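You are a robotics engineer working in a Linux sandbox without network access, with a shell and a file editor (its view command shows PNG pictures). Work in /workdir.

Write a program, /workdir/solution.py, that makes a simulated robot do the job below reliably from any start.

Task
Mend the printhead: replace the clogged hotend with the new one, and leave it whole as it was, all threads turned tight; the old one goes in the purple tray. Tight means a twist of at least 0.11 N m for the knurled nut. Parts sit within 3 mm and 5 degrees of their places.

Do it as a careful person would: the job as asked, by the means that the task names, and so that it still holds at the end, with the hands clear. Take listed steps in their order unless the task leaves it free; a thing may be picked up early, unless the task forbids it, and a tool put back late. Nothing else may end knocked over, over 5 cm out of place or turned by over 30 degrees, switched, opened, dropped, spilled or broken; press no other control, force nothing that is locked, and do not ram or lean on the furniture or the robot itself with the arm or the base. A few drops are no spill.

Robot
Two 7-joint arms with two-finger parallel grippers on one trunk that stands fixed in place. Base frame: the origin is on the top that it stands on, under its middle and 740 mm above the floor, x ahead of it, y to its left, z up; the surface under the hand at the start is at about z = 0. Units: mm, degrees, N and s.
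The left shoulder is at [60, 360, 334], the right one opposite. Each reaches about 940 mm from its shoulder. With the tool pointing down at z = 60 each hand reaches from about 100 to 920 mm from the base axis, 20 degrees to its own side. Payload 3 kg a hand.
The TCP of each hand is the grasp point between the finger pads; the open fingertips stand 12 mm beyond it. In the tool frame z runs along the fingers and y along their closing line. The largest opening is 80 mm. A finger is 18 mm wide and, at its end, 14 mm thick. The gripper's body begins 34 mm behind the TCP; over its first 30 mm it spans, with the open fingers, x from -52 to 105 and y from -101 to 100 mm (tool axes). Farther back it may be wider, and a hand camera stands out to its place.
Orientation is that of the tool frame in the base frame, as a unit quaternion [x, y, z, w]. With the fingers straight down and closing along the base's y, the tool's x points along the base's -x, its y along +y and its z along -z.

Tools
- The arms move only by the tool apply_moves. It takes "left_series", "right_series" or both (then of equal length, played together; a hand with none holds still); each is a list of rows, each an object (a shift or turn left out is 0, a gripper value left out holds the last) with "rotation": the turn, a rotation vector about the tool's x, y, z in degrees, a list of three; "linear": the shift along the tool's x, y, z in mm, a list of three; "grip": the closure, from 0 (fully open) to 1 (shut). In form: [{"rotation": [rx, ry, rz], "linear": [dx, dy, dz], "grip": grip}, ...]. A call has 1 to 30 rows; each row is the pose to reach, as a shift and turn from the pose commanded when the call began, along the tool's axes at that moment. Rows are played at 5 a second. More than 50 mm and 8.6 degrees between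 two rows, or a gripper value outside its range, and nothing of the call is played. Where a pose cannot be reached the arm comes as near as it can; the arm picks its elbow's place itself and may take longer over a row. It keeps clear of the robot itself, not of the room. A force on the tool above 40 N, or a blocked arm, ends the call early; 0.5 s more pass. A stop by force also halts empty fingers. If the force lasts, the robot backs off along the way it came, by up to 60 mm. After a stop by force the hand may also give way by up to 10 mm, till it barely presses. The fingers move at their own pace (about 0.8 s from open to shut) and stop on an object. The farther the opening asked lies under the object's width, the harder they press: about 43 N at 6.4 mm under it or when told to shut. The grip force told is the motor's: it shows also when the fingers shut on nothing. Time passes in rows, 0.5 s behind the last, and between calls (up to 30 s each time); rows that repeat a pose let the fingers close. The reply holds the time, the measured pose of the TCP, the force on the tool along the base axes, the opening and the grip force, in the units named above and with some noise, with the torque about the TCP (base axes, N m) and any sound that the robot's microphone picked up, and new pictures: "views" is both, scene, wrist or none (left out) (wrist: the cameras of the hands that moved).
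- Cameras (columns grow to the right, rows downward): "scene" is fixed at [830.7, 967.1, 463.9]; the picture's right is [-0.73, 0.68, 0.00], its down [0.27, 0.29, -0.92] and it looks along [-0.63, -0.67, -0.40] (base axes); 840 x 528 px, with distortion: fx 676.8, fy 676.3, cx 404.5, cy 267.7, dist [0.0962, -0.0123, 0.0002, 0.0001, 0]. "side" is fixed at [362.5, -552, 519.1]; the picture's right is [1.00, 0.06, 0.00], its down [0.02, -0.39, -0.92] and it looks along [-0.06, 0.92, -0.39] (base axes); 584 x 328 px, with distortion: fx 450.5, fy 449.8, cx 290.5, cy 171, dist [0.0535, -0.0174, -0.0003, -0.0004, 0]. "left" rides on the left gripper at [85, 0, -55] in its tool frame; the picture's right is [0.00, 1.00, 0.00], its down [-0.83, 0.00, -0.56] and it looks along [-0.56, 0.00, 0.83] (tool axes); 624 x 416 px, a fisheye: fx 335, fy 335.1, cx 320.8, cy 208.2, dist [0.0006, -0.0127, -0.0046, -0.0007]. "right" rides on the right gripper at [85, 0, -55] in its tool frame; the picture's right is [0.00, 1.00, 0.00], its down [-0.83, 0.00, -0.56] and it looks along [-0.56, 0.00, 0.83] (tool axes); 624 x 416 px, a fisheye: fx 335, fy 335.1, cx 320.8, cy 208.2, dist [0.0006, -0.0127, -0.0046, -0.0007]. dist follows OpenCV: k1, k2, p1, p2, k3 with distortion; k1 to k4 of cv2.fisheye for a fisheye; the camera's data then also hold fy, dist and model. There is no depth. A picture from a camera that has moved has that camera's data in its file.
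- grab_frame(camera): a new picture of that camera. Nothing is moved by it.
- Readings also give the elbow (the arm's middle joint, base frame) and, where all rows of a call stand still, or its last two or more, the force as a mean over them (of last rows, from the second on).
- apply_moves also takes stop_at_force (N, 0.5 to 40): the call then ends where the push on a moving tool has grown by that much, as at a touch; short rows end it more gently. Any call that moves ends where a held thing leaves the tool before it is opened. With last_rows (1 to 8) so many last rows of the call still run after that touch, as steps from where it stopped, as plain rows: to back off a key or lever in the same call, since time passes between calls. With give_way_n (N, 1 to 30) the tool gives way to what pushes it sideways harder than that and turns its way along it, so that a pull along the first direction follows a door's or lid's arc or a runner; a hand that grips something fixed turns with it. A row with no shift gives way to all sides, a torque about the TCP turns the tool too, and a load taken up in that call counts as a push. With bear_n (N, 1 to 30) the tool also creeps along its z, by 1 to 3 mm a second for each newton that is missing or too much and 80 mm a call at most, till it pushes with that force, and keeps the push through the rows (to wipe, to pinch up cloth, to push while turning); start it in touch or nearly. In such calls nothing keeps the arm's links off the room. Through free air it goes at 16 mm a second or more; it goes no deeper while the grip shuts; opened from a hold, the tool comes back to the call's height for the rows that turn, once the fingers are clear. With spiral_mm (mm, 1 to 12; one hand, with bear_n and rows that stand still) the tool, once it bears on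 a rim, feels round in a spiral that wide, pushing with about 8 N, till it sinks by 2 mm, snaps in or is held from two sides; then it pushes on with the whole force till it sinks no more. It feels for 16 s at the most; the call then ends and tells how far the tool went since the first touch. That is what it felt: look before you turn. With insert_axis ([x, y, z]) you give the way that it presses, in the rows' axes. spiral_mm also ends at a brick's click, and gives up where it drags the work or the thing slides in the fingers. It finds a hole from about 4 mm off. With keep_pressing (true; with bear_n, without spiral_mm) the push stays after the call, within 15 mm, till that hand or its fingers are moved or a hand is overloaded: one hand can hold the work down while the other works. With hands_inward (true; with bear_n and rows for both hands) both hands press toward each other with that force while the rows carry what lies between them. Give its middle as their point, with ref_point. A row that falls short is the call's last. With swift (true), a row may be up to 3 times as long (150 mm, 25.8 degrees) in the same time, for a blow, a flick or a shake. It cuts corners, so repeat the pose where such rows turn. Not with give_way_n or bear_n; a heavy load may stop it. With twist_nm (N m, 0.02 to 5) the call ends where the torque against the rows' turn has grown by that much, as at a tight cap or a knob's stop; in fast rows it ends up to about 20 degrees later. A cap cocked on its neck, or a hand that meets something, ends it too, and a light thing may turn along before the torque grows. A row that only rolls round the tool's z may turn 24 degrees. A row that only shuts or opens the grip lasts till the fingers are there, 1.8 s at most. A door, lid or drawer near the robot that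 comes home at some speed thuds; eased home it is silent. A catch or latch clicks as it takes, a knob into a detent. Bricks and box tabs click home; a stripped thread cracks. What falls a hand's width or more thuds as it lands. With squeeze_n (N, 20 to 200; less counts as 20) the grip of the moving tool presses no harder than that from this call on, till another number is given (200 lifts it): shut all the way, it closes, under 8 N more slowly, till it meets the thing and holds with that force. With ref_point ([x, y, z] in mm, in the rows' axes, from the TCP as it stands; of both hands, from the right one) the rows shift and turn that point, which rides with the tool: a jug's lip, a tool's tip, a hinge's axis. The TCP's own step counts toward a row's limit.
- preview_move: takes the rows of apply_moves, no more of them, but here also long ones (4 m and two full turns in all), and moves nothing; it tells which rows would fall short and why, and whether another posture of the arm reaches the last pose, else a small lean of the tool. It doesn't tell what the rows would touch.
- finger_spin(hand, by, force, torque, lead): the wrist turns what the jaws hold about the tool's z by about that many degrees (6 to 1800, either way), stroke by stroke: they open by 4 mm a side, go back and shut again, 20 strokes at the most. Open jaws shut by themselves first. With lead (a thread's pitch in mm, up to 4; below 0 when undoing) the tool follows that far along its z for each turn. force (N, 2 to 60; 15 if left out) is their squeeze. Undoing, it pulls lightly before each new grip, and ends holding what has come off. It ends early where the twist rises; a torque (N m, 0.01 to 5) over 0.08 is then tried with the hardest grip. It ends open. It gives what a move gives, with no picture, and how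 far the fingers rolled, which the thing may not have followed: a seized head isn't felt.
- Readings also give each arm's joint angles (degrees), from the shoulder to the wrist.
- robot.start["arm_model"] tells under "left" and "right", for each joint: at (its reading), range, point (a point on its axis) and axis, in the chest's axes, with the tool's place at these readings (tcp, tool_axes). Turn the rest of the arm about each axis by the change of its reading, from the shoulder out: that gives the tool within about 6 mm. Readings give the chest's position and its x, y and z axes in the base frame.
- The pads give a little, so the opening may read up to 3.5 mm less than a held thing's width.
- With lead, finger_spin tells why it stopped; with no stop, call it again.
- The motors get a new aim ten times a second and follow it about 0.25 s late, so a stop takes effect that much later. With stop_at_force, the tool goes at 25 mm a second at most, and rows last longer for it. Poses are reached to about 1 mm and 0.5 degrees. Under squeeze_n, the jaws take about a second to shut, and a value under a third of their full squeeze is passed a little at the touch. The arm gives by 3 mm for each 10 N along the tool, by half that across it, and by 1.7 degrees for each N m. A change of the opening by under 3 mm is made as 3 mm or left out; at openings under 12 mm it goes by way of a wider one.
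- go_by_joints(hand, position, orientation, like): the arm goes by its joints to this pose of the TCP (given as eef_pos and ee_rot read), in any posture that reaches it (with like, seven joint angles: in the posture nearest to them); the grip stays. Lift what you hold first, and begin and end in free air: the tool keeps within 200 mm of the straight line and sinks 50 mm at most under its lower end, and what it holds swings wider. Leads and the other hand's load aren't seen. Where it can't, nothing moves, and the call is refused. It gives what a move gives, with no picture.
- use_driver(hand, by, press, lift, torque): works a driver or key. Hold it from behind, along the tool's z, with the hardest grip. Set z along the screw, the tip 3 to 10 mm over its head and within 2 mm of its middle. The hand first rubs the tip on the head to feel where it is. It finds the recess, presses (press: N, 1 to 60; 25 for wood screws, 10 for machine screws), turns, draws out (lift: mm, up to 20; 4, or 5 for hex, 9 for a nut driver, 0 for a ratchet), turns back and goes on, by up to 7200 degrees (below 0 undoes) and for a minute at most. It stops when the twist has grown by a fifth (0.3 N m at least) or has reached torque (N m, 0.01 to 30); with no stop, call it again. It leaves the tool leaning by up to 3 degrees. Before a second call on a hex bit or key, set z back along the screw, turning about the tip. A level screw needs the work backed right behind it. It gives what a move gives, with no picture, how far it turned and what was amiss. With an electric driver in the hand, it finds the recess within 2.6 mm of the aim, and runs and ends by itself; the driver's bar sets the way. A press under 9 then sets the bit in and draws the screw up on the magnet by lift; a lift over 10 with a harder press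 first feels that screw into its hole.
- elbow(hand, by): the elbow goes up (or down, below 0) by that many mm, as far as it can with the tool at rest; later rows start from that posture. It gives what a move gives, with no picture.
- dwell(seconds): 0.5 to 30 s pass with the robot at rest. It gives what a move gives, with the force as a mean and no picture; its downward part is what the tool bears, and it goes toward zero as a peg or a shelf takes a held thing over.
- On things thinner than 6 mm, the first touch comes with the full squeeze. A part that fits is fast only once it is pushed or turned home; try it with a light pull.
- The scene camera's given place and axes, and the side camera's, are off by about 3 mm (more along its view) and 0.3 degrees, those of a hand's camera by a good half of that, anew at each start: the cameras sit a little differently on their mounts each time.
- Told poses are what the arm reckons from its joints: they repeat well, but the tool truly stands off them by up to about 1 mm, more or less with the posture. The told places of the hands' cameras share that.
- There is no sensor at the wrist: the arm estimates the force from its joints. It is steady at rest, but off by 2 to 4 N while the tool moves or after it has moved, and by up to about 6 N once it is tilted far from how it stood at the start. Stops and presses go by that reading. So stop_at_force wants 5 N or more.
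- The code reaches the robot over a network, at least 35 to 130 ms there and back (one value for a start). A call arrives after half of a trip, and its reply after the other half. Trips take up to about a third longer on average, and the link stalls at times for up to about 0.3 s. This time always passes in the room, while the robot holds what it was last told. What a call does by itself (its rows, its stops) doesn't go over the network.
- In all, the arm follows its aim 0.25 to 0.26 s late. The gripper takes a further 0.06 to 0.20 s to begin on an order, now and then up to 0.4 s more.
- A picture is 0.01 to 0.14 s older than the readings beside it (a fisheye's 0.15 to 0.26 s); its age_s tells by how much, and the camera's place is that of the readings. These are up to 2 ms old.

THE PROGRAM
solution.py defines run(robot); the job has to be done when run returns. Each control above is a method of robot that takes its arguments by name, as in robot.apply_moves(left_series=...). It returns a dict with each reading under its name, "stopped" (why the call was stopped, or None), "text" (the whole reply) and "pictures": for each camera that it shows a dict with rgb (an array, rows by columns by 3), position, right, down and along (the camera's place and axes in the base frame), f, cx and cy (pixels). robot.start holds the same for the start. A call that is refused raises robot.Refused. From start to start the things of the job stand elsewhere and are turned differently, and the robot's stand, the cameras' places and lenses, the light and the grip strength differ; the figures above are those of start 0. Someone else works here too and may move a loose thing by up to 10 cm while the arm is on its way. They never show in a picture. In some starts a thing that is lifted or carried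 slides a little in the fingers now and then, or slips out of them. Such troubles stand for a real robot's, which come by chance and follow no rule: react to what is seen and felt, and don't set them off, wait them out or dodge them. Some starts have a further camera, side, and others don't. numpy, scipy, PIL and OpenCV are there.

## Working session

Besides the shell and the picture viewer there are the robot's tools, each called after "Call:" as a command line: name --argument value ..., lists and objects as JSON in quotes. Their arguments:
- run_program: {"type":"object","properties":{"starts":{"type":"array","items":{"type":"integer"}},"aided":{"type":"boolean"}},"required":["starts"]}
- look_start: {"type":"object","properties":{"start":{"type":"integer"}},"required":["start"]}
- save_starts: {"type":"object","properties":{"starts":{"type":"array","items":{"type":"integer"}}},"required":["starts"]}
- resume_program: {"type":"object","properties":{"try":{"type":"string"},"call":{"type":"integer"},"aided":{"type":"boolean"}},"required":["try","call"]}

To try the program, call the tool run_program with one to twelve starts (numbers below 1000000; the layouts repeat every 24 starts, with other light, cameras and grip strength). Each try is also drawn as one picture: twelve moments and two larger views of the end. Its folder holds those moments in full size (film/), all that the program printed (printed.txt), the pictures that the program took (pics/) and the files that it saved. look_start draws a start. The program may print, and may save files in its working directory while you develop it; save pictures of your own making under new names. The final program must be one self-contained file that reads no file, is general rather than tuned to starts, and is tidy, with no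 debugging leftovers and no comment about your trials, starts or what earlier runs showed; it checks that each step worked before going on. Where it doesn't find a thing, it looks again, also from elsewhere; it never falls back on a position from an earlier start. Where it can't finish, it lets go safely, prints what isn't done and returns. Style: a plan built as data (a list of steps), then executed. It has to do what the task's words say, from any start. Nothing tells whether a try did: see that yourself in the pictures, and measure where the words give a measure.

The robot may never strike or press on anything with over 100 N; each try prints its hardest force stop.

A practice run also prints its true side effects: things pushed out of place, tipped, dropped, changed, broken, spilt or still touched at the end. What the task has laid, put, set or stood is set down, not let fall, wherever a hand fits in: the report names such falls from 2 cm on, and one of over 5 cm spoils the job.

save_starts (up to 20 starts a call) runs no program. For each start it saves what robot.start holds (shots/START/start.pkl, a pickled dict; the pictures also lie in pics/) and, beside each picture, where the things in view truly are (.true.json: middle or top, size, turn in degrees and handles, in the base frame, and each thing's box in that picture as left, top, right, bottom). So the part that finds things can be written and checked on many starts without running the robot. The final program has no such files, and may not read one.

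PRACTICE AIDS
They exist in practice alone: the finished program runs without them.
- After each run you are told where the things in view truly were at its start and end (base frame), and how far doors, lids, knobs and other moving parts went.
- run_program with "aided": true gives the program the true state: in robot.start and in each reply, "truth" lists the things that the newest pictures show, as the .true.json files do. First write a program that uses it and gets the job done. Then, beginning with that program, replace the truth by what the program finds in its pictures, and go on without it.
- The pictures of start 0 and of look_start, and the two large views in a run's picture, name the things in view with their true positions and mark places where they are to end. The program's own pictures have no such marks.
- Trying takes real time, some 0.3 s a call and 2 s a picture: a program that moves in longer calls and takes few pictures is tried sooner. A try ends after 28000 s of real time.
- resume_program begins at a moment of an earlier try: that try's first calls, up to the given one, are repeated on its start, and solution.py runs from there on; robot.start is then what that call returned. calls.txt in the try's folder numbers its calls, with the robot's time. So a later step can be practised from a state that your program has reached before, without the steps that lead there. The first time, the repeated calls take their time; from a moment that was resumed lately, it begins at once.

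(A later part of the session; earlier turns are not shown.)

Call:
run_program --starts '[0,1,2,3,5,6,7,8,12,16,18,20]' --aided true

```text
start 0: the program ran to its end; ended at 7 s after 7 calls; force stops 0; side effects: none; picture: runs/005_start0/film.png
truly, at the start (base frame, mm): head carriage middle [350.0, 514.0, 51.0], turned -69.0 degrees; new hotend middle [226.0, 354.0, 11.0], turned 117.0 degrees; neck clamp middle [346.0, 513.0, 52.0], turned -69.0 degrees; cooling duct middle [300.0, 495.0, 52.0], turned -69.0 degrees; fan shroud middle [327.0, 505.0, 64.0], turned -69.0 degrees; head fan middle [327.0, 505.0, 76.0], turned -69.0 degrees; fan grille middle [327.0, 505.0, 88.0], turned -69.0 degrees; knurled nut middle [339.0, 531.0, 98.0], turned -69.0 degrees; knurled nut middle [316.0, 480.0, 98.0], turned -69.0 degrees; clogged hotend middle [324.0, 504.0, 45.0], turned -69.0 degrees; purple tray top [81.0, 166.0, 4.0], turned -138.0 degrees; leaflet middle [522.0, 178.0, 133.0], turned -151.0 degrees; leaflet middle [793.0, -121.0, 133.0], turned 45.0 degrees; sun gear middle [293.0, -18.0, 19.0], turned -140.0 degrees
truly, at the end (base frame, mm): head carriage middle [350.0, 514.0, 51.0], turned -69.0 degrees; new hotend middle [226.0, 354.0, 11.0], turned 117.0 degrees; neck clamp middle [346.0, 513.0, 52.0], turned -69.0 degrees; cooling duct middle [300.0, 495.0, 52.0], turned -69.0 degrees; fan shroud middle [327.0, 505.0, 64.0], turned -69.0 degrees; head fan middle [327.0, 505.0, 76.0], turned -69.0 degrees; fan grille middle [327.0, 505.0, 88.0], turned -69.0 degrees; knurled nut middle [339.0, 531.0, 98.0], turned -69.0 degrees; knurled nut middle [316.0, 480.0, 98.0], turned -69.0 degrees; clogged hotend middle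 [324.0, 504.0, 45.0], turned -69.0 degrees; purple tray top [81.0, 166.0, 4.0], turned -138.0 degrees; leaflet middle [522.0, 178.0, 133.0], turned -151.0 degrees
begin 1798452300.0394125 /workdir/runs/005_start0 2 vm
up real 3.2 clock 1.8
up real 3.1 clock 3.6
snap real 2.3 clock None
snap real 2.4 clock None
scene real 2.4 clock None
dwell real 4.1 clock 6.5
preview real 1.0 clock None
{'stopped': None, 'text': "left hand would fall short: row 2 (row 2: the arm would meet the robot's body; short by 98.0 mm and 0.0 degrees; another posture of the arm reaches the last pose)", 'left hand would fall short': "row 2 (row 2: the arm would meet the robot's body; short by 98.0 mm and 0.0 degrees; another posture of the arm reaches the last pose)", 'pictures': {}}
end 1798452318.603847

start 1: the program ran to its end; ended at 7 s after 7 calls; force stops 0; side effects: none; picture: runs/005_start1/film.png
truly, at the start (base frame, mm): head carriage middle [565.0, -240.0, 51.0], turned 113.0 degrees; new hotend middle [436.0, -85.0, 11.0], turned -92.0 degrees; neck clamp middle [569.0, -239.0, 52.0], turned 113.0 degrees; cooling duct middle [614.0, -220.0, 52.0], turned 113.0 degrees; fan shroud middle [588.0, -231.0, 64.0], turned 113.0 degrees; head fan middle [588.0, -231.0, 76.0], turned 113.0 degrees; fan grille middle [588.0, -231.0, 88.0], turned 113.0 degrees; knurled nut middle [577.0, -257.0, 98.0], turned 113.0 degrees; knurled nut middle [598.0, -205.0, 98.0], turned 113.0 degrees; clogged hotend middle [591.0, -230.0, 45.0], turned 113.0 degrees; purple tray top [336.0, 39.0, 4.0], turned -146.0 degrees; leaflet middle [365.0, -383.0, 133.0], turned 131.0 degrees; purple tray middle [336.0, 39.0, 14.0], turned -146.0 degrees
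truly, at the end (base frame, mm): head carriage middle [565.0, -240.0, 51.0], turned 113.0 degrees; new hotend middle [436.0, -85.0, 11.0], turned -92.0 degrees; neck clamp middle [569.0, -239.0, 52.0], turned 113.0 degrees; cooling duct middle [614.0, -220.0, 52.0], turned 113.0 degrees; fan shroud middle [588.0, -231.0, 64.0], turned 113.0 degrees; head fan middle [588.0, -231.0, 76.0], turned 113.0 degrees; fan grille middle [588.0, -231.0, 88.0], turned 113.0 degrees; knurled nut middle [577.0, -257.0, 98.0], turned 113.0 degrees; knurled nut middle [598.0, -205.0, 98.0], turned 113.0 degrees; clogged hotend middle [591.0, -230.0, 45.0], turned 113.0 degrees; purple tray top [336.0, 39.0, 4.0], turned -146.0 degrees; leaflet middle [365.0, -383.0, 133.0], turned 131.0 degrees
begin 1798452254.574216 /workdir/runs/005_start1 2 vm
up real 4.4 clock 2.0
up real 3.3 clock 3.9
snap real 2.6 clock None
snap real 2.4 clock None
scene real 2.5 clock None
dwell real 4.6 clock 7.0
preview real 0.4 clock None
{'stopped': None, 'text': 'every row is in reach', 'every row is in reach': '', 'pictures': {}}
end 1798452274.8050044

start 2: the program ran to its end; ended at 6 s after 7 calls; force stops 0; side effects: none; picture: runs/005_start2/film.png
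truly, at the start (base frame, mm): head carriage middle [242.0, 286.0, 51.0], turned -143.0 degrees; new hotend middle [48.0, 181.0, 11.0], turned -16.0 degrees; neck clamp middle [240.0, 289.0, 52.0], turned -143.0 degrees; cooling duct middle [210.0, 328.0, 52.0], turned -143.0 degrees; fan shroud middle [228.0, 305.0, 64.0], turned -143.0 degrees; head fan middle [228.0, 305.0, 76.0], turned -143.0 degrees; fan grille middle [228.0, 305.0, 88.0], turned -143.0 degrees; knurled nut middle [256.0, 301.0, 98.0], turned -143.0 degrees; knurled nut middle [200.0, 309.0, 98.0], turned -143.0 degrees; clogged hotend middle [226.0, 308.0, 45.0], turned -143.0 degrees; purple tray top [190.0, 25.0, 4.0], turned -93.0 degrees; leaflet middle [509.0, 417.0, 133.0], turned -101.0 degrees; sun gear middle [470.0, 45.0, 19.0], turned -95.0 degrees; purple tray middle [190.0, 25.0, 14.0], turned -93.0 degrees
truly, at the end (base frame, mm): head carriage middle [242.0, 286.0, 51.0], turned -143.0 degrees; new hotend middle [48.0, 181.0, 11.0], turned -16.0 degrees; neck clamp middle [240.0, 289.0, 52.0], turned -143.0 degrees; cooling duct middle [210.0, 328.0, 52.0], turned -143.0 degrees; fan shroud middle [228.0, 305.0, 64.0], turned -143.0 degrees; head fan middle [228.0, 305.0, 76.0], turned -143.0 degrees; fan grille middle [228.0, 305.0, 88.0], turned -143.0 degrees; knurled nut middle [256.0, 301.0, 98.0], turned -143.0 degrees; knurled nut middle [200.0, 309.0, 98.0], turned -143.0 degrees; clogged hotend middle [226.0, 308.0, 45.0], turned -143.0 degrees; purple tray top [190.0, 25.0, 4.0], turned -93.0 degrees; leaflet middle [509.0, 417.0, 133.0], turned -101.0 degrees; sun gear middle [470.0, 45.0, 19.0], turned -95.0 degrees
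begin 1798452345.600818 /workdir/runs/005_start2 2 vm
up real 3.3 clock 1.6
up real 2.9 clock 3.2
snap real 2.1 clock None
snap real 2.1 clock None
scene real 2.0 clock None
dwell real 3.2 clock 6.0
preview real 0.6 clock None
{'stopped': None, 'text': 'left hand would fall short: row 2 (row 2: joint 2, 4 at its end (1 is at the shoulder); short by 114.0 mm and 0.0 degrees; another posture of the arm reaches the last pose)', 'left hand would fall short': 'row 2 (row 2: joint 2, 4 at its end (1 is at the shoulder); short by 114.0 mm and 0.0 degrees; another posture of the arm reaches the last pose)', 'pictures': {}}
end 1798452361.797801

start 3: the program ran to its end; ended at 7 s after 7 calls; force stops 0; side effects: none; picture: runs/005_start3/film.png
truly, at the start (base frame, mm): head carriage middle [311.0, 512.0, 51.0], turned -107.0 degrees; new hotend middle [341.0, 315.0, 11.0], turned 131.0 degrees; neck clamp middle [307.0, 513.0, 52.0], turned -107.0 degrees; cooling duct middle [260.0, 527.0, 52.0], turned -107.0 degrees; fan shroud middle [288.0, 519.0, 64.0], turned -107.0 degrees; head fan middle [288.0, 519.0, 76.0], turned -107.0 degrees; fan grille middle [288.0, 519.0, 88.0], turned -107.0 degrees; knurled nut middle [313.0, 532.0, 98.0], turned -107.0 degrees; knurled nut middle [263.0, 506.0, 98.0], turned -107.0 degrees; clogged hotend middle [284.0, 520.0, 45.0], turned -107.0 degrees; purple tray top [81.0, 166.0, 4.0], turned -138.0 degrees; leaflet middle [533.0, 275.0, 133.0], turned -142.0 degrees; sun gear middle [293.0, -18.0, 19.0], turned -140.0 degrees; leaflet middle [793.0, -121.0, 133.0], turned 45.0 degrees
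truly, at the end (base frame, mm): head carriage middle [311.0, 512.0, 51.0], turned -107.0 degrees; new hotend middle [341.0, 315.0, 11.0], turned 131.0 degrees; neck clamp middle [307.0, 513.0, 52.0], turned -107.0 degrees; cooling duct middle [260.0, 527.0, 52.0], turned -107.0 degrees; fan shroud middle [288.0, 519.0, 64.0], turned -107.0 degrees; head fan middle [288.0, 519.0, 76.0], turned -107.0 degrees; fan grille middle [288.0, 519.0, 88.0], turned -107.0 degrees; knurled nut middle [313.0, 532.0, 98.0], turned -107.0 degrees; knurled nut middle [263.0, 506.0, 98.0], turned -107.0 degrees; clogged hotend middle [284.0, 520.0, 45.0], turned -107.0 degrees; purple tray top [81.0, 166.0, 4.0], turned -138.0 degrees
begin 1798452305.728092 /workdir/runs/005_start3 2 vm
up real 2.9 clock 1.4
up real 3.6 clock 3.5
snap real 2.3 clock None
snap real 2.4 clock None
scene real 2.2 clock None
dwell real 4.0 clock 6.5
preview real 0.8 clock None
{'stopped': None, 'text': "left hand would fall short: row 2 (row 2: the arm would meet the robot's body; short by 226.0 mm and 0.0 degrees; no clear posture reaches the last pose from here)", 'left hand would fall short': "row 2 (row 2: the arm would meet the robot's body; short by 226.0 mm and 0.0 degrees; no clear posture reaches the last pose from here)", 'pictures': {}}
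end 1798452323.9337034

start 5: the program ran to its end; ended at 6 s after 7 calls; force stops 0; side effects: none; picture: runs/005_start5/film.png
truly, at the start (base frame, mm): head carriage middle [468.0, -165.0, 51.0], turned -162.0 degrees; new hotend middle [379.0, 40.0, 11.0], turned 178.0 degrees; neck clamp middle [467.0, -161.0, 52.0], turned -162.0 degrees; cooling duct middle [452.0, -115.0, 52.0], turned -162.0 degrees; fan shroud middle [461.0, -142.0, 64.0], turned -162.0 degrees; head fan middle [461.0, -142.0, 76.0], turned -162.0 degrees; fan grille middle [461.0, -142.0, 88.0], turned -162.0 degrees; knurled nut middle [486.0, -155.0, 98.0], turned -162.0 degrees; knurled nut middle [435.0, -130.0, 98.0], turned -162.0 degrees; clogged hotend middle [460.0, -139.0, 45.0], turned -162.0 degrees; purple tray top [237.0, -11.0, 4.0], turned 132.0 degrees; leaflet middle [368.0, -399.0, 133.0], turned 138.0 degrees
truly, at the end (base frame, mm): head carriage middle [468.0, -165.0, 51.0], turned -162.0 degrees; new hotend middle [379.0, 40.0, 11.0], turned 178.0 degrees; neck clamp middle [467.0, -161.0, 52.0], turned -162.0 degrees; cooling duct middle [452.0, -115.0, 52.0], turned -162.0 degrees; fan shroud middle [461.0, -142.0, 64.0], turned -162.0 degrees; head fan middle [461.0, -142.0, 76.0], turned -162.0 degrees; fan grille middle [461.0, -142.0, 88.0], turned -162.0 degrees; knurled nut middle [486.0, -155.0, 98.0], turned -162.0 degrees; knurled nut middle [435.0, -130.0, 98.0], turned -162.0 degrees; clogged hotend middle [460.0, -139.0, 45.0], turned -162.0 degrees; purple tray top [237.0, -11.0, 4.0], turned 132.0 degrees; leaflet middle [368.0, -399.0, 133.0], turned 138.0 degrees
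begin 1798452260.6922092 /workdir/runs/005_start5 2 vm
up real 3.7 clock 2.0
up real 2.6 clock 3.4
snap real 2.4 clock None
snap real 2.1 clock None
scene real 2.1 clock None
dwell real 4.3 clock 6.2
preview real 0.3 clock None
{'stopped': None, 'text': 'every row is in reach', 'every row is in reach': '', 'pictures': {}}
end 1798452278.2630186

start 6: the program ran to its end; ended at 6 s after 7 calls; force stops 0; side effects: none; picture: runs/005_start6/film.png
truly, at the start (base frame, mm): head carriage middle [290.0, 275.0, 51.0], turned -139.0 degrees; new hotend middle [225.0, 431.0, 11.0], turned -44.0 degrees; neck clamp middle [287.0, 278.0, 52.0], turned -139.0 degrees; cooling duct middle [255.0, 315.0, 52.0], turned -139.0 degrees; fan shroud middle [274.0, 293.0, 64.0], turned -139.0 degrees; head fan middle [274.0, 293.0, 76.0], turned -139.0 degrees; fan grille middle [274.0, 293.0, 88.0], turned -139.0 degrees; knurled nut middle [302.0, 291.0, 98.0], turned -139.0 degrees; knurled nut middle [246.0, 295.0, 98.0], turned -139.0 degrees; clogged hotend middle [272.0, 296.0, 45.0], turned -139.0 degrees; purple tray top [81.0, 166.0, 4.0], turned -138.0 degrees; leaflet middle [533.0, 142.0, 133.0], turned -143.0 degrees; leaflet middle [793.0, -121.0, 133.0], turned 45.0 degrees
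truly, at the end (base frame, mm): head carriage middle [290.0, 275.0, 51.0], turned -139.0 degrees; new hotend middle [225.0, 431.0, 11.0], turned -44.0 degrees; neck clamp middle [287.0, 278.0, 52.0], turned -139.0 degrees; cooling duct middle [255.0, 315.0, 52.0], turned -139.0 degrees; fan shroud middle [274.0, 293.0, 64.0], turned -139.0 degrees; head fan middle [274.0, 293.0, 76.0], turned -139.0 degrees; fan grille middle [274.0, 293.0, 88.0], turned -139.0 degrees; knurled nut middle [302.0, 291.0, 98.0], turned -139.0 degrees; knurled nut middle [246.0, 295.0, 98.0], turned -139.0 degrees; clogged hotend middle [272.0, 296.0, 45.0], turned -139.0 degrees; purple tray top [81.0, 166.0, 4.0], turned -138.0 degrees; leaflet middle [533.0, 142.0, 133.0], turned -143.0 degrees
begin 1798452345.3737972 /workdir/runs/005_start6 2 vm
up real 2.7 clock 1.6
up real 2.8 clock 3.0
snap real 2.1 clock None
snap real 2.1 clock None
scene real 2.2 clock None
dwell real 4.9 clock 5.8
preview real 0.7 clock None
{'stopped': None, 'text': "left hand would fall short: row 2 (row 2: the arm would meet the robot's body; short by 158.0 mm and 0.0 degrees; no clear posture reaches the last pose from here; it does with the tool turned by [-30.0, 0.0, 0.0] degrees about the base axes)", 'left hand would fall short': "row 2 (row 2: the arm would meet the robot's body; short by 158.0 mm and 0.0 degrees; no clear posture reaches the last pose from here; it does with the tool turned by [-30.0, 0.0, 0.0] degrees about the base axes)", 'pictures': {}}
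end 1798452362.8956282

start 7: the program ran to its end; ended at 6 s after 7 calls; force stops 0; side effects: none; picture: runs/005_start7/film.png
truly, at the start (base frame, mm): head carriage middle [377.0, 428.0, 51.0], turned -149.0 degrees; new hotend middle [181.0, 377.0, 11.0], turned 46.0 degrees; neck clamp middle [375.0, 431.0, 52.0], turned -149.0 degrees; cooling duct middle [350.0, 474.0, 52.0], turned -149.0 degrees; fan shroud middle [365.0, 449.0, 64.0], turned -149.0 degrees; head fan middle [365.0, 449.0, 76.0], turned -149.0 degrees; fan grille middle [365.0, 449.0, 88.0], turned -149.0 degrees; knurled nut middle [392.0, 442.0, 98.0], turned -149.0 degrees; knurled nut middle [337.0, 456.0, 98.0], turned -149.0 degrees; clogged hotend middle [363.0, 452.0, 45.0], turned -149.0 degrees; purple tray top [81.0, 166.0, 4.0], turned -138.0 degrees; leaflet middle [528.0, 164.0, 133.0], turned -142.0 degrees; leaflet middle [793.0, -121.0, 133.0], turned 45.0 degrees; sun gear middle [293.0, -18.0, 19.0], turned -140.0 degrees
truly, at the end (base frame, mm): head carriage middle [377.0, 428.0, 51.0], turned -149.0 degrees; new hotend middle [181.0, 377.0, 11.0], turned 46.0 degrees; neck clamp middle [375.0, 431.0, 52.0], turned -149.0 degrees; cooling duct middle [350.0, 474.0, 52.0], turned -149.0 degrees; fan shroud middle [365.0, 449.0, 64.0], turned -149.0 degrees; head fan middle [365.0, 449.0, 76.0], turned -149.0 degrees; fan grille middle [365.0, 449.0, 88.0], turned -149.0 degrees; knurled nut middle [392.0, 442.0, 98.0], turned -149.0 degrees; knurled nut middle [337.0, 456.0, 98.0], turned -149.0 degrees; clogged hotend middle [363.0, 452.0, 45.0], turned -149.0 degrees; purple tray top [81.0, 166.0, 4.0], turned -138.0 degrees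; leaflet middle [528.0, 164.0, 133.0], turned -142.0 degrees
begin 1798452304.4351645 /workdir/runs/005_start7 2 vm
up real 2.8 clock 1.4
up real 2.4 clock 3.0
snap real 2.1 clock None
snap real 2.4 clock None
scene real 2.7 clock None
dwell real 4.0 clock 5.8
preview real 0.7 clock None
{'stopped': None, 'text': "left hand would fall short: row 2 (row 2: the arm would meet the robot's body; short by 81.0 mm and 0.0 degrees; another posture of the arm reaches the last pose)", 'left hand would fall short': "row 2 (row 2: the arm would meet the robot's body; short by 81.0 mm and 0.0 degrees; another posture of the arm reaches the last pose)", 'pictures': {}}
end 1798452321.439661

start 8: the program ran to its end; ended at 7 s after 7 calls; force stops 0; side effects: none; picture: runs/005_start8/film.png
truly, at the start (base frame, mm): head carriage middle [634.0, -348.0, 51.0], turned 119.0 degrees; new hotend middle [574.0, -146.0, 11.0], turned -131.0 degrees; neck clamp middle [638.0, -346.0, 52.0], turned 119.0 degrees; cooling duct middle [681.0, -322.0, 52.0], turned 119.0 degrees; fan shroud middle [655.0, -336.0, 64.0], turned 119.0 degrees; head fan middle [655.0, -336.0, 76.0], turned 119.0 degrees; fan grille middle [655.0, -336.0, 88.0], turned 119.0 degrees; knurled nut middle [648.0, -364.0, 98.0], turned 119.0 degrees; knurled nut middle [663.0, -309.0, 98.0], turned 119.0 degrees; clogged hotend middle [658.0, -335.0, 45.0], turned 119.0 degrees; purple tray top [482.0, -23.0, 4.0], turned 130.0 degrees; leaflet middle [385.0, -492.0, 133.0], turned 117.0 degrees; purple tray middle [482.0, -23.0, 14.0], turned 130.0 degrees; sun gear middle [195.0, -293.0, 19.0], turned 131.0 degrees
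truly, at the end (base frame, mm): head carriage middle [634.0, -348.0, 51.0], turned 119.0 degrees; new hotend middle [574.0, -146.0, 11.0], turned -131.0 degrees; neck clamp middle [638.0, -346.0, 52.0], turned 119.0 degrees; cooling duct middle [681.0, -322.0, 52.0], turned 119.0 degrees; fan shroud middle [655.0, -336.0, 64.0], turned 119.0 degrees; head fan middle [655.0, -336.0, 76.0], turned 119.0 degrees; fan grille middle [655.0, -336.0, 88.0], turned 119.0 degrees; knurled nut middle [648.0, -364.0, 98.0], turned 119.0 degrees; knurled nut middle [663.0, -309.0, 98.0], turned 119.0 degrees; clogged hotend middle [658.0, -335.0, 45.0], turned 119.0 degrees; purple tray top [482.0, -23.0, 4.0], turned 130.0 degrees; leaflet middle [385.0, -492.0, 133.0], turned 117.0 degrees
begin 1798452341.7768419 /workdir/runs/005_start8 2 vm
up real 3.7 clock 1.8
up real 4.0 clock 3.8
snap real 2.4 clock None
snap real 2.2 clock None
scene real 2.6 clock None
dwell real 4.0 clock 6.6
preview real 0.3 clock None
{'stopped': None, 'text': 'every row is in reach', 'every row is in reach': '', 'pictures': {}}
end 1798452360.938273

start 12: the program ran to its end; ended at 6 s after 7 calls; force stops 0; side effects: none; picture: runs/005_start12/film.png
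truly, at the start (base frame, mm): head carriage middle [327.0, 393.0, 51.0], turned -106.0 degrees; new hotend middle [177.0, 436.0, 11.0], turned -57.0 degrees; neck clamp middle [323.0, 394.0, 52.0], turned -106.0 degrees; cooling duct middle [276.0, 407.0, 52.0], turned -106.0 degrees; fan shroud middle [304.0, 399.0, 64.0], turned -106.0 degrees; head fan middle [304.0, 399.0, 76.0], turned -106.0 degrees; fan grille middle [304.0, 399.0, 88.0], turned -106.0 degrees; knurled nut middle [329.0, 413.0, 98.0], turned -106.0 degrees; knurled nut middle [279.0, 386.0, 98.0], turned -106.0 degrees; clogged hotend middle [301.0, 400.0, 45.0], turned -106.0 degrees; purple tray top [81.0, 166.0, 4.0], turned -138.0 degrees; leaflet middle [541.0, 217.0, 133.0], turned -143.0 degrees; leaflet middle [793.0, -121.0, 133.0], turned 45.0 degrees; sun gear middle [293.0, -18.0, 19.0], turned -140.0 degrees
truly, at the end (base frame, mm): head carriage middle [327.0, 393.0, 51.0], turned -106.0 degrees; new hotend middle [177.0, 436.0, 11.0], turned -57.0 degrees; neck clamp middle [323.0, 394.0, 52.0], turned -106.0 degrees; cooling duct middle [276.0, 407.0, 52.0], turned -106.0 degrees; fan shroud middle [304.0, 399.0, 64.0], turned -106.0 degrees; head fan middle [304.0, 399.0, 76.0], turned -106.0 degrees; fan grille middle [304.0, 399.0, 88.0], turned -106.0 degrees; knurled nut middle [329.0, 413.0, 98.0], turned -106.0 degrees; knurled nut middle [279.0, 386.0, 98.0], turned -106.0 degrees; clogged hotend middle [301.0, 400.0, 45.0], turned -106.0 degrees; purple tray top [81.0, 166.0, 4.0], turned -138.0 degrees; leaflet middle [541.0, 217.0, 133.0], turned -143.0 degrees
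begin 1798452302.6550555 /workdir/runs/005_start12 2 vm
up real 3.7 clock 1.8
up real 2.8 clock 3.4
snap real 2.4 clock None
snap real 2.5 clock None
scene real 2.4 clock None
dwell real 4.1 clock 6.1
preview real 0.8 clock None
{'stopped': None, 'text': "left hand would fall short: row 2 (row 2: the arm would meet the robot's body; short by 166.0 mm and 0.0 degrees; no clear posture reaches the last pose from here)", 'left hand would fall short': "row 2 (row 2: the arm would meet the robot's body; short by 166.0 mm and 0.0 degrees; no clear posture reaches the last pose from here)", 'pictures': {}}
end 1798452321.5076675

start 16: the program ran to its end; ended at 6 s after 7 calls; force stops 0; side effects: none; picture: runs/005_start16/film.png
truly, at the start (base frame, mm): head carriage middle [279.0, 223.0, 51.0], turned -90.0 degrees; new hotend middle [83.0, 186.0, 11.0], turned 56.0 degrees; neck clamp middle [275.0, 223.0, 52.0], turned -90.0 degrees; cooling duct middle [226.0, 223.0, 52.0], turned -90.0 degrees; fan shroud middle [255.0, 223.0, 64.0], turned -90.0 degrees; head fan middle [255.0, 223.0, 76.0], turned -90.0 degrees; fan grille middle [255.0, 223.0, 88.0], turned -90.0 degrees; knurled nut middle [275.0, 243.0, 98.0], turned -90.0 degrees; knurled nut middle [235.0, 203.0, 98.0], turned -90.0 degrees; clogged hotend middle [252.0, 223.0, 45.0], turned -90.0 degrees; purple tray top [190.0, -75.0, 4.0], turned -93.0 degrees; leaflet middle [521.0, 209.0, 133.0], turned -77.0 degrees; sun gear middle [470.0, -55.0, 19.0], turned -95.0 degrees
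truly, at the end (base frame, mm): head carriage middle [279.0, 223.0, 51.0], turned -90.0 degrees; new hotend middle [83.0, 186.0, 11.0], turned 56.0 degrees; neck clamp middle [275.0, 223.0, 52.0], turned -90.0 degrees; cooling duct middle [226.0, 223.0, 52.0], turned -90.0 degrees; fan shroud middle [255.0, 223.0, 64.0], turned -90.0 degrees; head fan middle [255.0, 223.0, 76.0], turned -90.0 degrees; fan grille middle [255.0, 223.0, 88.0], turned -90.0 degrees; knurled nut middle [275.0, 243.0, 98.0], turned -90.0 degrees; knurled nut middle [235.0, 203.0, 98.0], turned -90.0 degrees; clogged hotend middle [252.0, 223.0, 45.0], turned -90.0 degrees; purple tray top [190.0, -75.0, 4.0], turned -93.0 degrees; leaflet middle [521.0, 209.0, 133.0], turned -77.0 degrees; sun gear middle [470.0, -55.0, 19.0], turned -95.0 degrees
begin 1798452260.0120795 /workdir/runs/005_start16 2 vm
up real 2.9 clock 1.4
up real 2.6 clock 2.9
snap real 2.5 clock None
snap real 2.1 clock None
scene real 2.0 clock None
dwell real 4.4 clock 5.9
preview real 0.8 clock None
{'stopped': None, 'text': 'left hand would fall short: row 2 (row 2: joint 2, 4 at its end (1 is at the shoulder); short by 138.0 mm and 0.0 degrees; another posture of the arm reaches the last pose)', 'left hand would fall short': 'row 2 (row 2: joint 2, 4 at its end (1 is at the shoulder); short by 138.0 mm and 0.0 degrees; another posture of the arm reaches the last pose)', 'pictures': {}}
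end 1798452277.292487

start 18: the program ran to its end; ended at 6 s after 7 calls; force stops 0; side effects: none; picture: runs/005_start18/film.png
truly, at the start (base frame, mm): head carriage middle [337.0, 385.0, 51.0], turned -171.0 degrees; new hotend middle [230.0, 545.0, 11.0], turned 158.0 degrees; neck clamp middle [337.0, 389.0, 52.0], turned -171.0 degrees; cooling duct middle [329.0, 437.0, 52.0], turned -171.0 degrees; fan shroud middle [333.0, 409.0, 64.0], turned -171.0 degrees; head fan middle [333.0, 409.0, 76.0], turned -171.0 degrees; fan grille middle [333.0, 409.0, 88.0], turned -171.0 degrees; knurled nut middle [356.0, 392.0, 98.0], turned -171.0 degrees; knurled nut middle [311.0, 425.0, 98.0], turned -171.0 degrees; clogged hotend middle [333.0, 412.0, 45.0], turned -171.0 degrees; purple tray top [180.0, 255.0, 4.0], turned 152.0 degrees; leaflet middle [793.0, -121.0, 133.0], turned 45.0 degrees; blue mailer left lid wing middle [935.0, -408.0, 2.0], turned to 0.0 degrees (shut 90.0, open 0.0); blue mailer tuck flap middle [947.0, -275.0, 2.0], turned to -0.0 degrees (shut 90.0, open 0.0); pipe clip middle [846.0, -578.0, 8.0], turned 33.0 degrees; blue mailer lid middle [1007.0, -336.0, 2.0], turned to -0.0 degrees (shut 90.0, open 0.0)
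truly, at the end (base frame, mm): head carriage middle [337.0, 385.0, 51.0], turned -171.0 degrees; new hotend middle [230.0, 545.0, 11.0], turned 158.0 degrees; neck clamp middle [337.0, 389.0, 52.0], turned -171.0 degrees; cooling duct middle [329.0, 437.0, 52.0], turned -171.0 degrees; fan shroud middle [333.0, 409.0, 64.0], turned -171.0 degrees; head fan middle [333.0, 409.0, 76.0], turned -171.0 degrees; fan grille middle [333.0, 409.0, 88.0], turned -171.0 degrees; knurled nut middle [356.0, 392.0, 98.0], turned -171.0 degrees; knurled nut middle [311.0, 425.0, 98.0], turned -171.0 degrees; clogged hotend middle [333.0, 412.0, 45.0], turned -171.0 degrees; purple tray top [180.0, 255.0, 4.0], turned 152.0 degrees; leaflet middle [793.0, -121.0, 133.0], turned 45.0 degrees
truly, parts that move: blue mailer left lid wing turns from 90 (shut) to 0 (open) degrees: 0 at the start, 0 to 0 on the way, 0 at the end; blue mailer tuck flap turns from 90 (shut) to 0 (open) degrees: -0 at the start, -0 to -0 on the way, -0 at the end; blue mailer lid turns from 90 (shut) to 0 (open) degrees: -0 at the start, -0 to -0 on the way, -0 at the end
begin 1798452262.0777586 /workdir/runs/005_start18 2 vm
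up real 3.0 clock 1.4
up real 3.8 clock 3.4
snap real 2.1 clock None
snap real 2.3 clock None
scene real 2.3 clock None
dwell real 4.5 clock 6.2
preview real 0.8 clock None
{'stopped': None, 'text': "left hand would fall short: row 2 (row 2: the arm would meet the robot's body; short by 167.0 mm and 0.0 degrees; no clear posture reaches the last pose from here)", 'left hand would fall short': "row 2 (row 2: the arm would meet the robot's body; short by 167.0 mm and 0.0 degrees; no clear posture reaches the last pose from here)", 'pictures': {}}
end 1798452280.9678478

start 20: the program ran to its end; ended at 6 s after 7 calls; force stops 0; side effects: none; picture: runs/005_start20/film.png
truly, at the start (base frame, mm): head carriage middle [178.0, -92.0, 51.0], turned 163.0 degrees; new hotend middle [263.0, 321.0, 11.0], turned 56.0 degrees; neck clamp middle [179.0, -88.0, 52.0], turned 163.0 degrees; cooling duct middle [194.0, -41.0, 52.0], turned 163.0 degrees; fan shroud middle [185.0, -69.0, 64.0], turned 163.0 degrees; head fan middle [185.0, -69.0, 76.0], turned 163.0 degrees; fan grille middle [185.0, -69.0, 88.0], turned 163.0 degrees; knurled nut middle [198.0, -94.0, 98.0], turned 163.0 degrees; knurled nut middle [172.0, -44.0, 98.0], turned 163.0 degrees; clogged hotend middle [186.0, -65.0, 45.0], turned 163.0 degrees; purple tray top [147.0, 180.0, 4.0], turned 115.0 degrees
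truly, at the end (base frame, mm): head carriage middle [178.0, -92.0, 51.0], turned 163.0 degrees; new hotend middle [263.0, 321.0, 11.0], turned 56.0 degrees; neck clamp middle [179.0, -88.0, 52.0], turned 163.0 degrees; cooling duct middle [194.0, -41.0, 52.0], turned 163.0 degrees; fan shroud middle [185.0, -69.0, 64.0], turned 163.0 degrees; head fan middle [185.0, -69.0, 76.0], turned 163.0 degrees; fan grille middle [185.0, -69.0, 88.0], turned 163.0 degrees; knurled nut middle [198.0, -94.0, 98.0], turned 163.0 degrees; knurled nut middle [172.0, -44.0, 98.0], turned 163.0 degrees; clogged hotend middle [186.0, -65.0, 45.0], turned 163.0 degrees; purple tray top [147.0, 180.0, 4.0], turned 115.0 degrees
begin 1798452338.2771132 /workdir/runs/005_start20 2 vm
up real 3.6 clock 2.0
up real 2.9 clock 3.4
snap real 2.1 clock None
snap real 1.9 clock None
scene real 2.1 clock None
dwell real 5.5 clock 6.2
preview real 0.3 clock None
{'stopped': None, 'text': 'every row is in reach', 'every row is in reach': '', 'pictures': {}}
end 1798452356.737941
```

```bash
cd /workdir; for d in $(ls -d runs/* | tail -12); do echo $d $(grep -E "^(begin|end)" $d/printed.txt); done; cat $(ls -d runs/* | tail -1)/printed.txt
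```

```text
runs/005_start0 begin 1798452300.0394125 /workdir/runs/005_start0 2 vm end 1798452318.603847
runs/005_start1 begin 1798452254.574216 /workdir/runs/005_start1 2 vm end 1798452274.8050044
runs/005_start12 begin 1798452302.6550555 /workdir/runs/005_start12 2 vm end 1798452321.5076675
runs/005_start16 begin 1798452260.0120795 /workdir/runs/005_start16 2 vm end 1798452277.292487
runs/005_start18 begin 1798452262.0777586 /workdir/runs/005_start18 2 vm end 1798452280.9678478
runs/005_start2 begin 1798452345.600818 /workdir/runs/005_start2 2 vm end 1798452361.797801
runs/005_start20 begin 1798452338.2771132 /workdir/runs/005_start20 2 vm end 1798452356.737941
runs/005_start3 begin 1798452305.728092 /workdir/runs/005_start3 2 vm end 1798452323.9337034
runs/005_start5 begin 1798452260.6922092 /workdir/runs/005_start5 2 vm end 1798452278.2630186
runs/005_start6 begin 1798452345.3737972 /workdir/runs/005_start6 2 vm end 1798452362.8956282
runs/005_start7 begin 1798452304.4351645 /workdir/runs/005_start7 2 vm end 1798452321.439661
runs/005_start8 begin 1798452341.7768419 /workdir/runs/005_start8 2 vm end 1798452360.938273
begin 1798452341.7768419 /workdir/runs/005_start8 2 vm
up real 3.7 clock 1.8
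up real 4.0 clock 3.8
snap real 2.4 clock None
snap real 2.2 clock None
scene real 2.6 clock None
dwell real 4.0 clock 6.6
preview real 0.3 clock None
{'stopped': None, 'text': 'every row is in reach', 'every row is in reach': '', 'pictures': {}}
end 1798452360.938273
```

```bash
cd /workdir; cat > dev/cam.py <<'EOF'
import numpy as np, cv2, json, pickle, glob
def load(path):
    d = json.load(open(path.replace('.png', '.json')))
    d['rgb'] = cv2.imread(path)[..., ::-1].copy()
    return d
def project(pic, P):
    A = np.array([pic['right'], pic['down'], pic['along']], float)
    c = (np.asarray(P, float) - np.array(pic['position'])) @ A.T
    x, y, z = c[..., 0], c[..., 1], c[..., 2]; k = pic['dist']
    r = np.hypot(x, y) + 1e-9
    if pic['model'] == 'fisheye':
        t = np.arctan2(r, z); t2 = t * t
        s = t * (1 + t2 * (k[0] + t2 * (k[1] + t2 * (k[2] + t2 * k[3])))) / r
        u, v = x * s, y * s; ok = t < 1.15
    else:
        zz = np.maximum(z, 1e-6); a, b = x / zz, y / zz; r2 = a * a + b * b
        s = 1 + r2 * (k[0] + r2 * (k[1] + r2 * k[4]))
        u = a * s + 2 * k[2] * a * b + k[3] * (r2 + 2 * a * a); v = b * s + k[2] * (r2 + 2 * b * b) + 2 * k[3] * a * b
        ok = (z > 0) & (r2 < 1.2)
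    return np.stack([np.where(ok, u * pic['f'] + pic['cx'], -1e4), np.where(ok, v * pic['fy'] + pic['cy'], -1e4)], -1)
def ortho(pic, x0, x1, y0, y1, res, z=0.):
    X, Y = np.meshgrid(np.arange(x1, x0, -res), np.arange(y1, y0, -res), indexing='ij')
    uv = project(pic, np.stack([X, Y, np.full_like(X, z, dtype=float)], -1)).astype(np.float32)
    return cv2.remap(pic['rgb'], uv[..., 0], uv[..., 1], cv2.INTER_LINEAR)
def truth(s):
    things = {}
    for f in sorted(glob.glob(f'/workdir/shots/{s % 24}/pics/*.true.json')):
        for t in json.load(open(f))['things']:
            things[(t['name'], tuple(t.get('centre', t.get('top', []))))] = t
    return list(things.values())
EOF
cat > /tmp/o.py <<'EOF'
import sys; sys.path.insert(0,'/workdir/dev')
from cam import *
ims=[]
for s in [0,4,5,16,18,20]:
    st=pickle.load(open(f'/workdir/shots/{s}/start.pkl','rb'))
    im=ortho(st['pictures']['scene'],-200,1000,-800,800,2.5)
    for g in range(-800,1001,200):
        cv2.line(im,(0,int((1000-g)/2.5)),(640,int((1000-g)/2.5)),(0,255,255),1); cv2.line(im,(int((800-g)/2.5),0),(int((800-g)/2.5),480),(0,255,255),1)
    for y in (360,-360): cv2.circle(im,(int((800-y)/2.5),int((1000-60)/2.5)),5,(255,0,0),-1)
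    cv2.circle(im,(320,400),5,(255,0,0),-1)
    cv2.putText(im,str(s),(5,25),0,1,(255,255,0),2); ims.append(im)
cv2.imwrite('/tmp/m.png',np.vstack([np.hstack(ims[i:i+2]) for i in (0,2,4)])[...,::-1])
EOF
python3 /tmp/o.py
```

```text
(no output)
```

View /tmp/m.png

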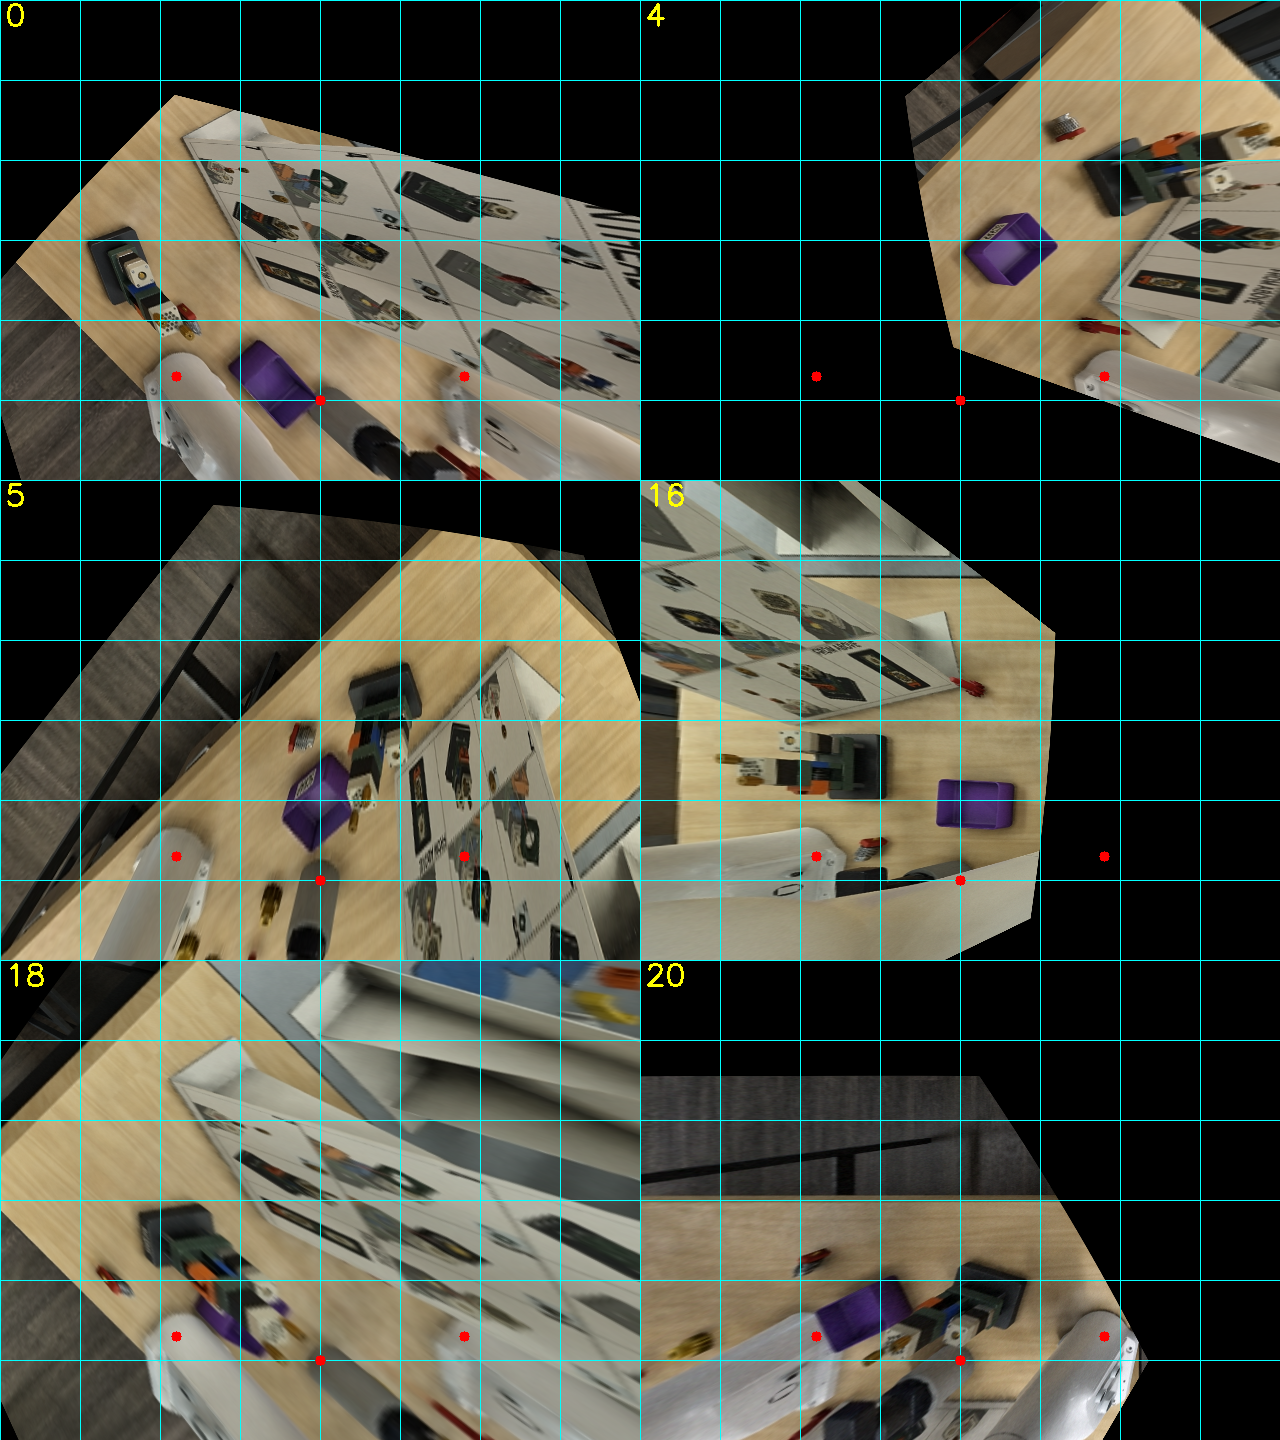

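```bash
cd /workdir; python3 - <<'EOF'
from PIL import Image
W=Image.new('RGB',(1600,1400))
def c(s,box,sc,at):
    im=Image.open(f'shots/{s}/pics/000_scene.png').crop(box); W.paste(im.resize((int(im.width*sc),int(im.height*sc)),Image.LANCZOS),at)
c(9,(260,40,460,215),4,(0,0))
c(14,(570,50,820,225),3.2,(800,0))
c(20,(310,0,580,235),3,(0,700))
c(19,(0,30,240,210),3.3,(810,700))
W.save('/tmp/m.png')
EOF
```

```text
(no output)
```

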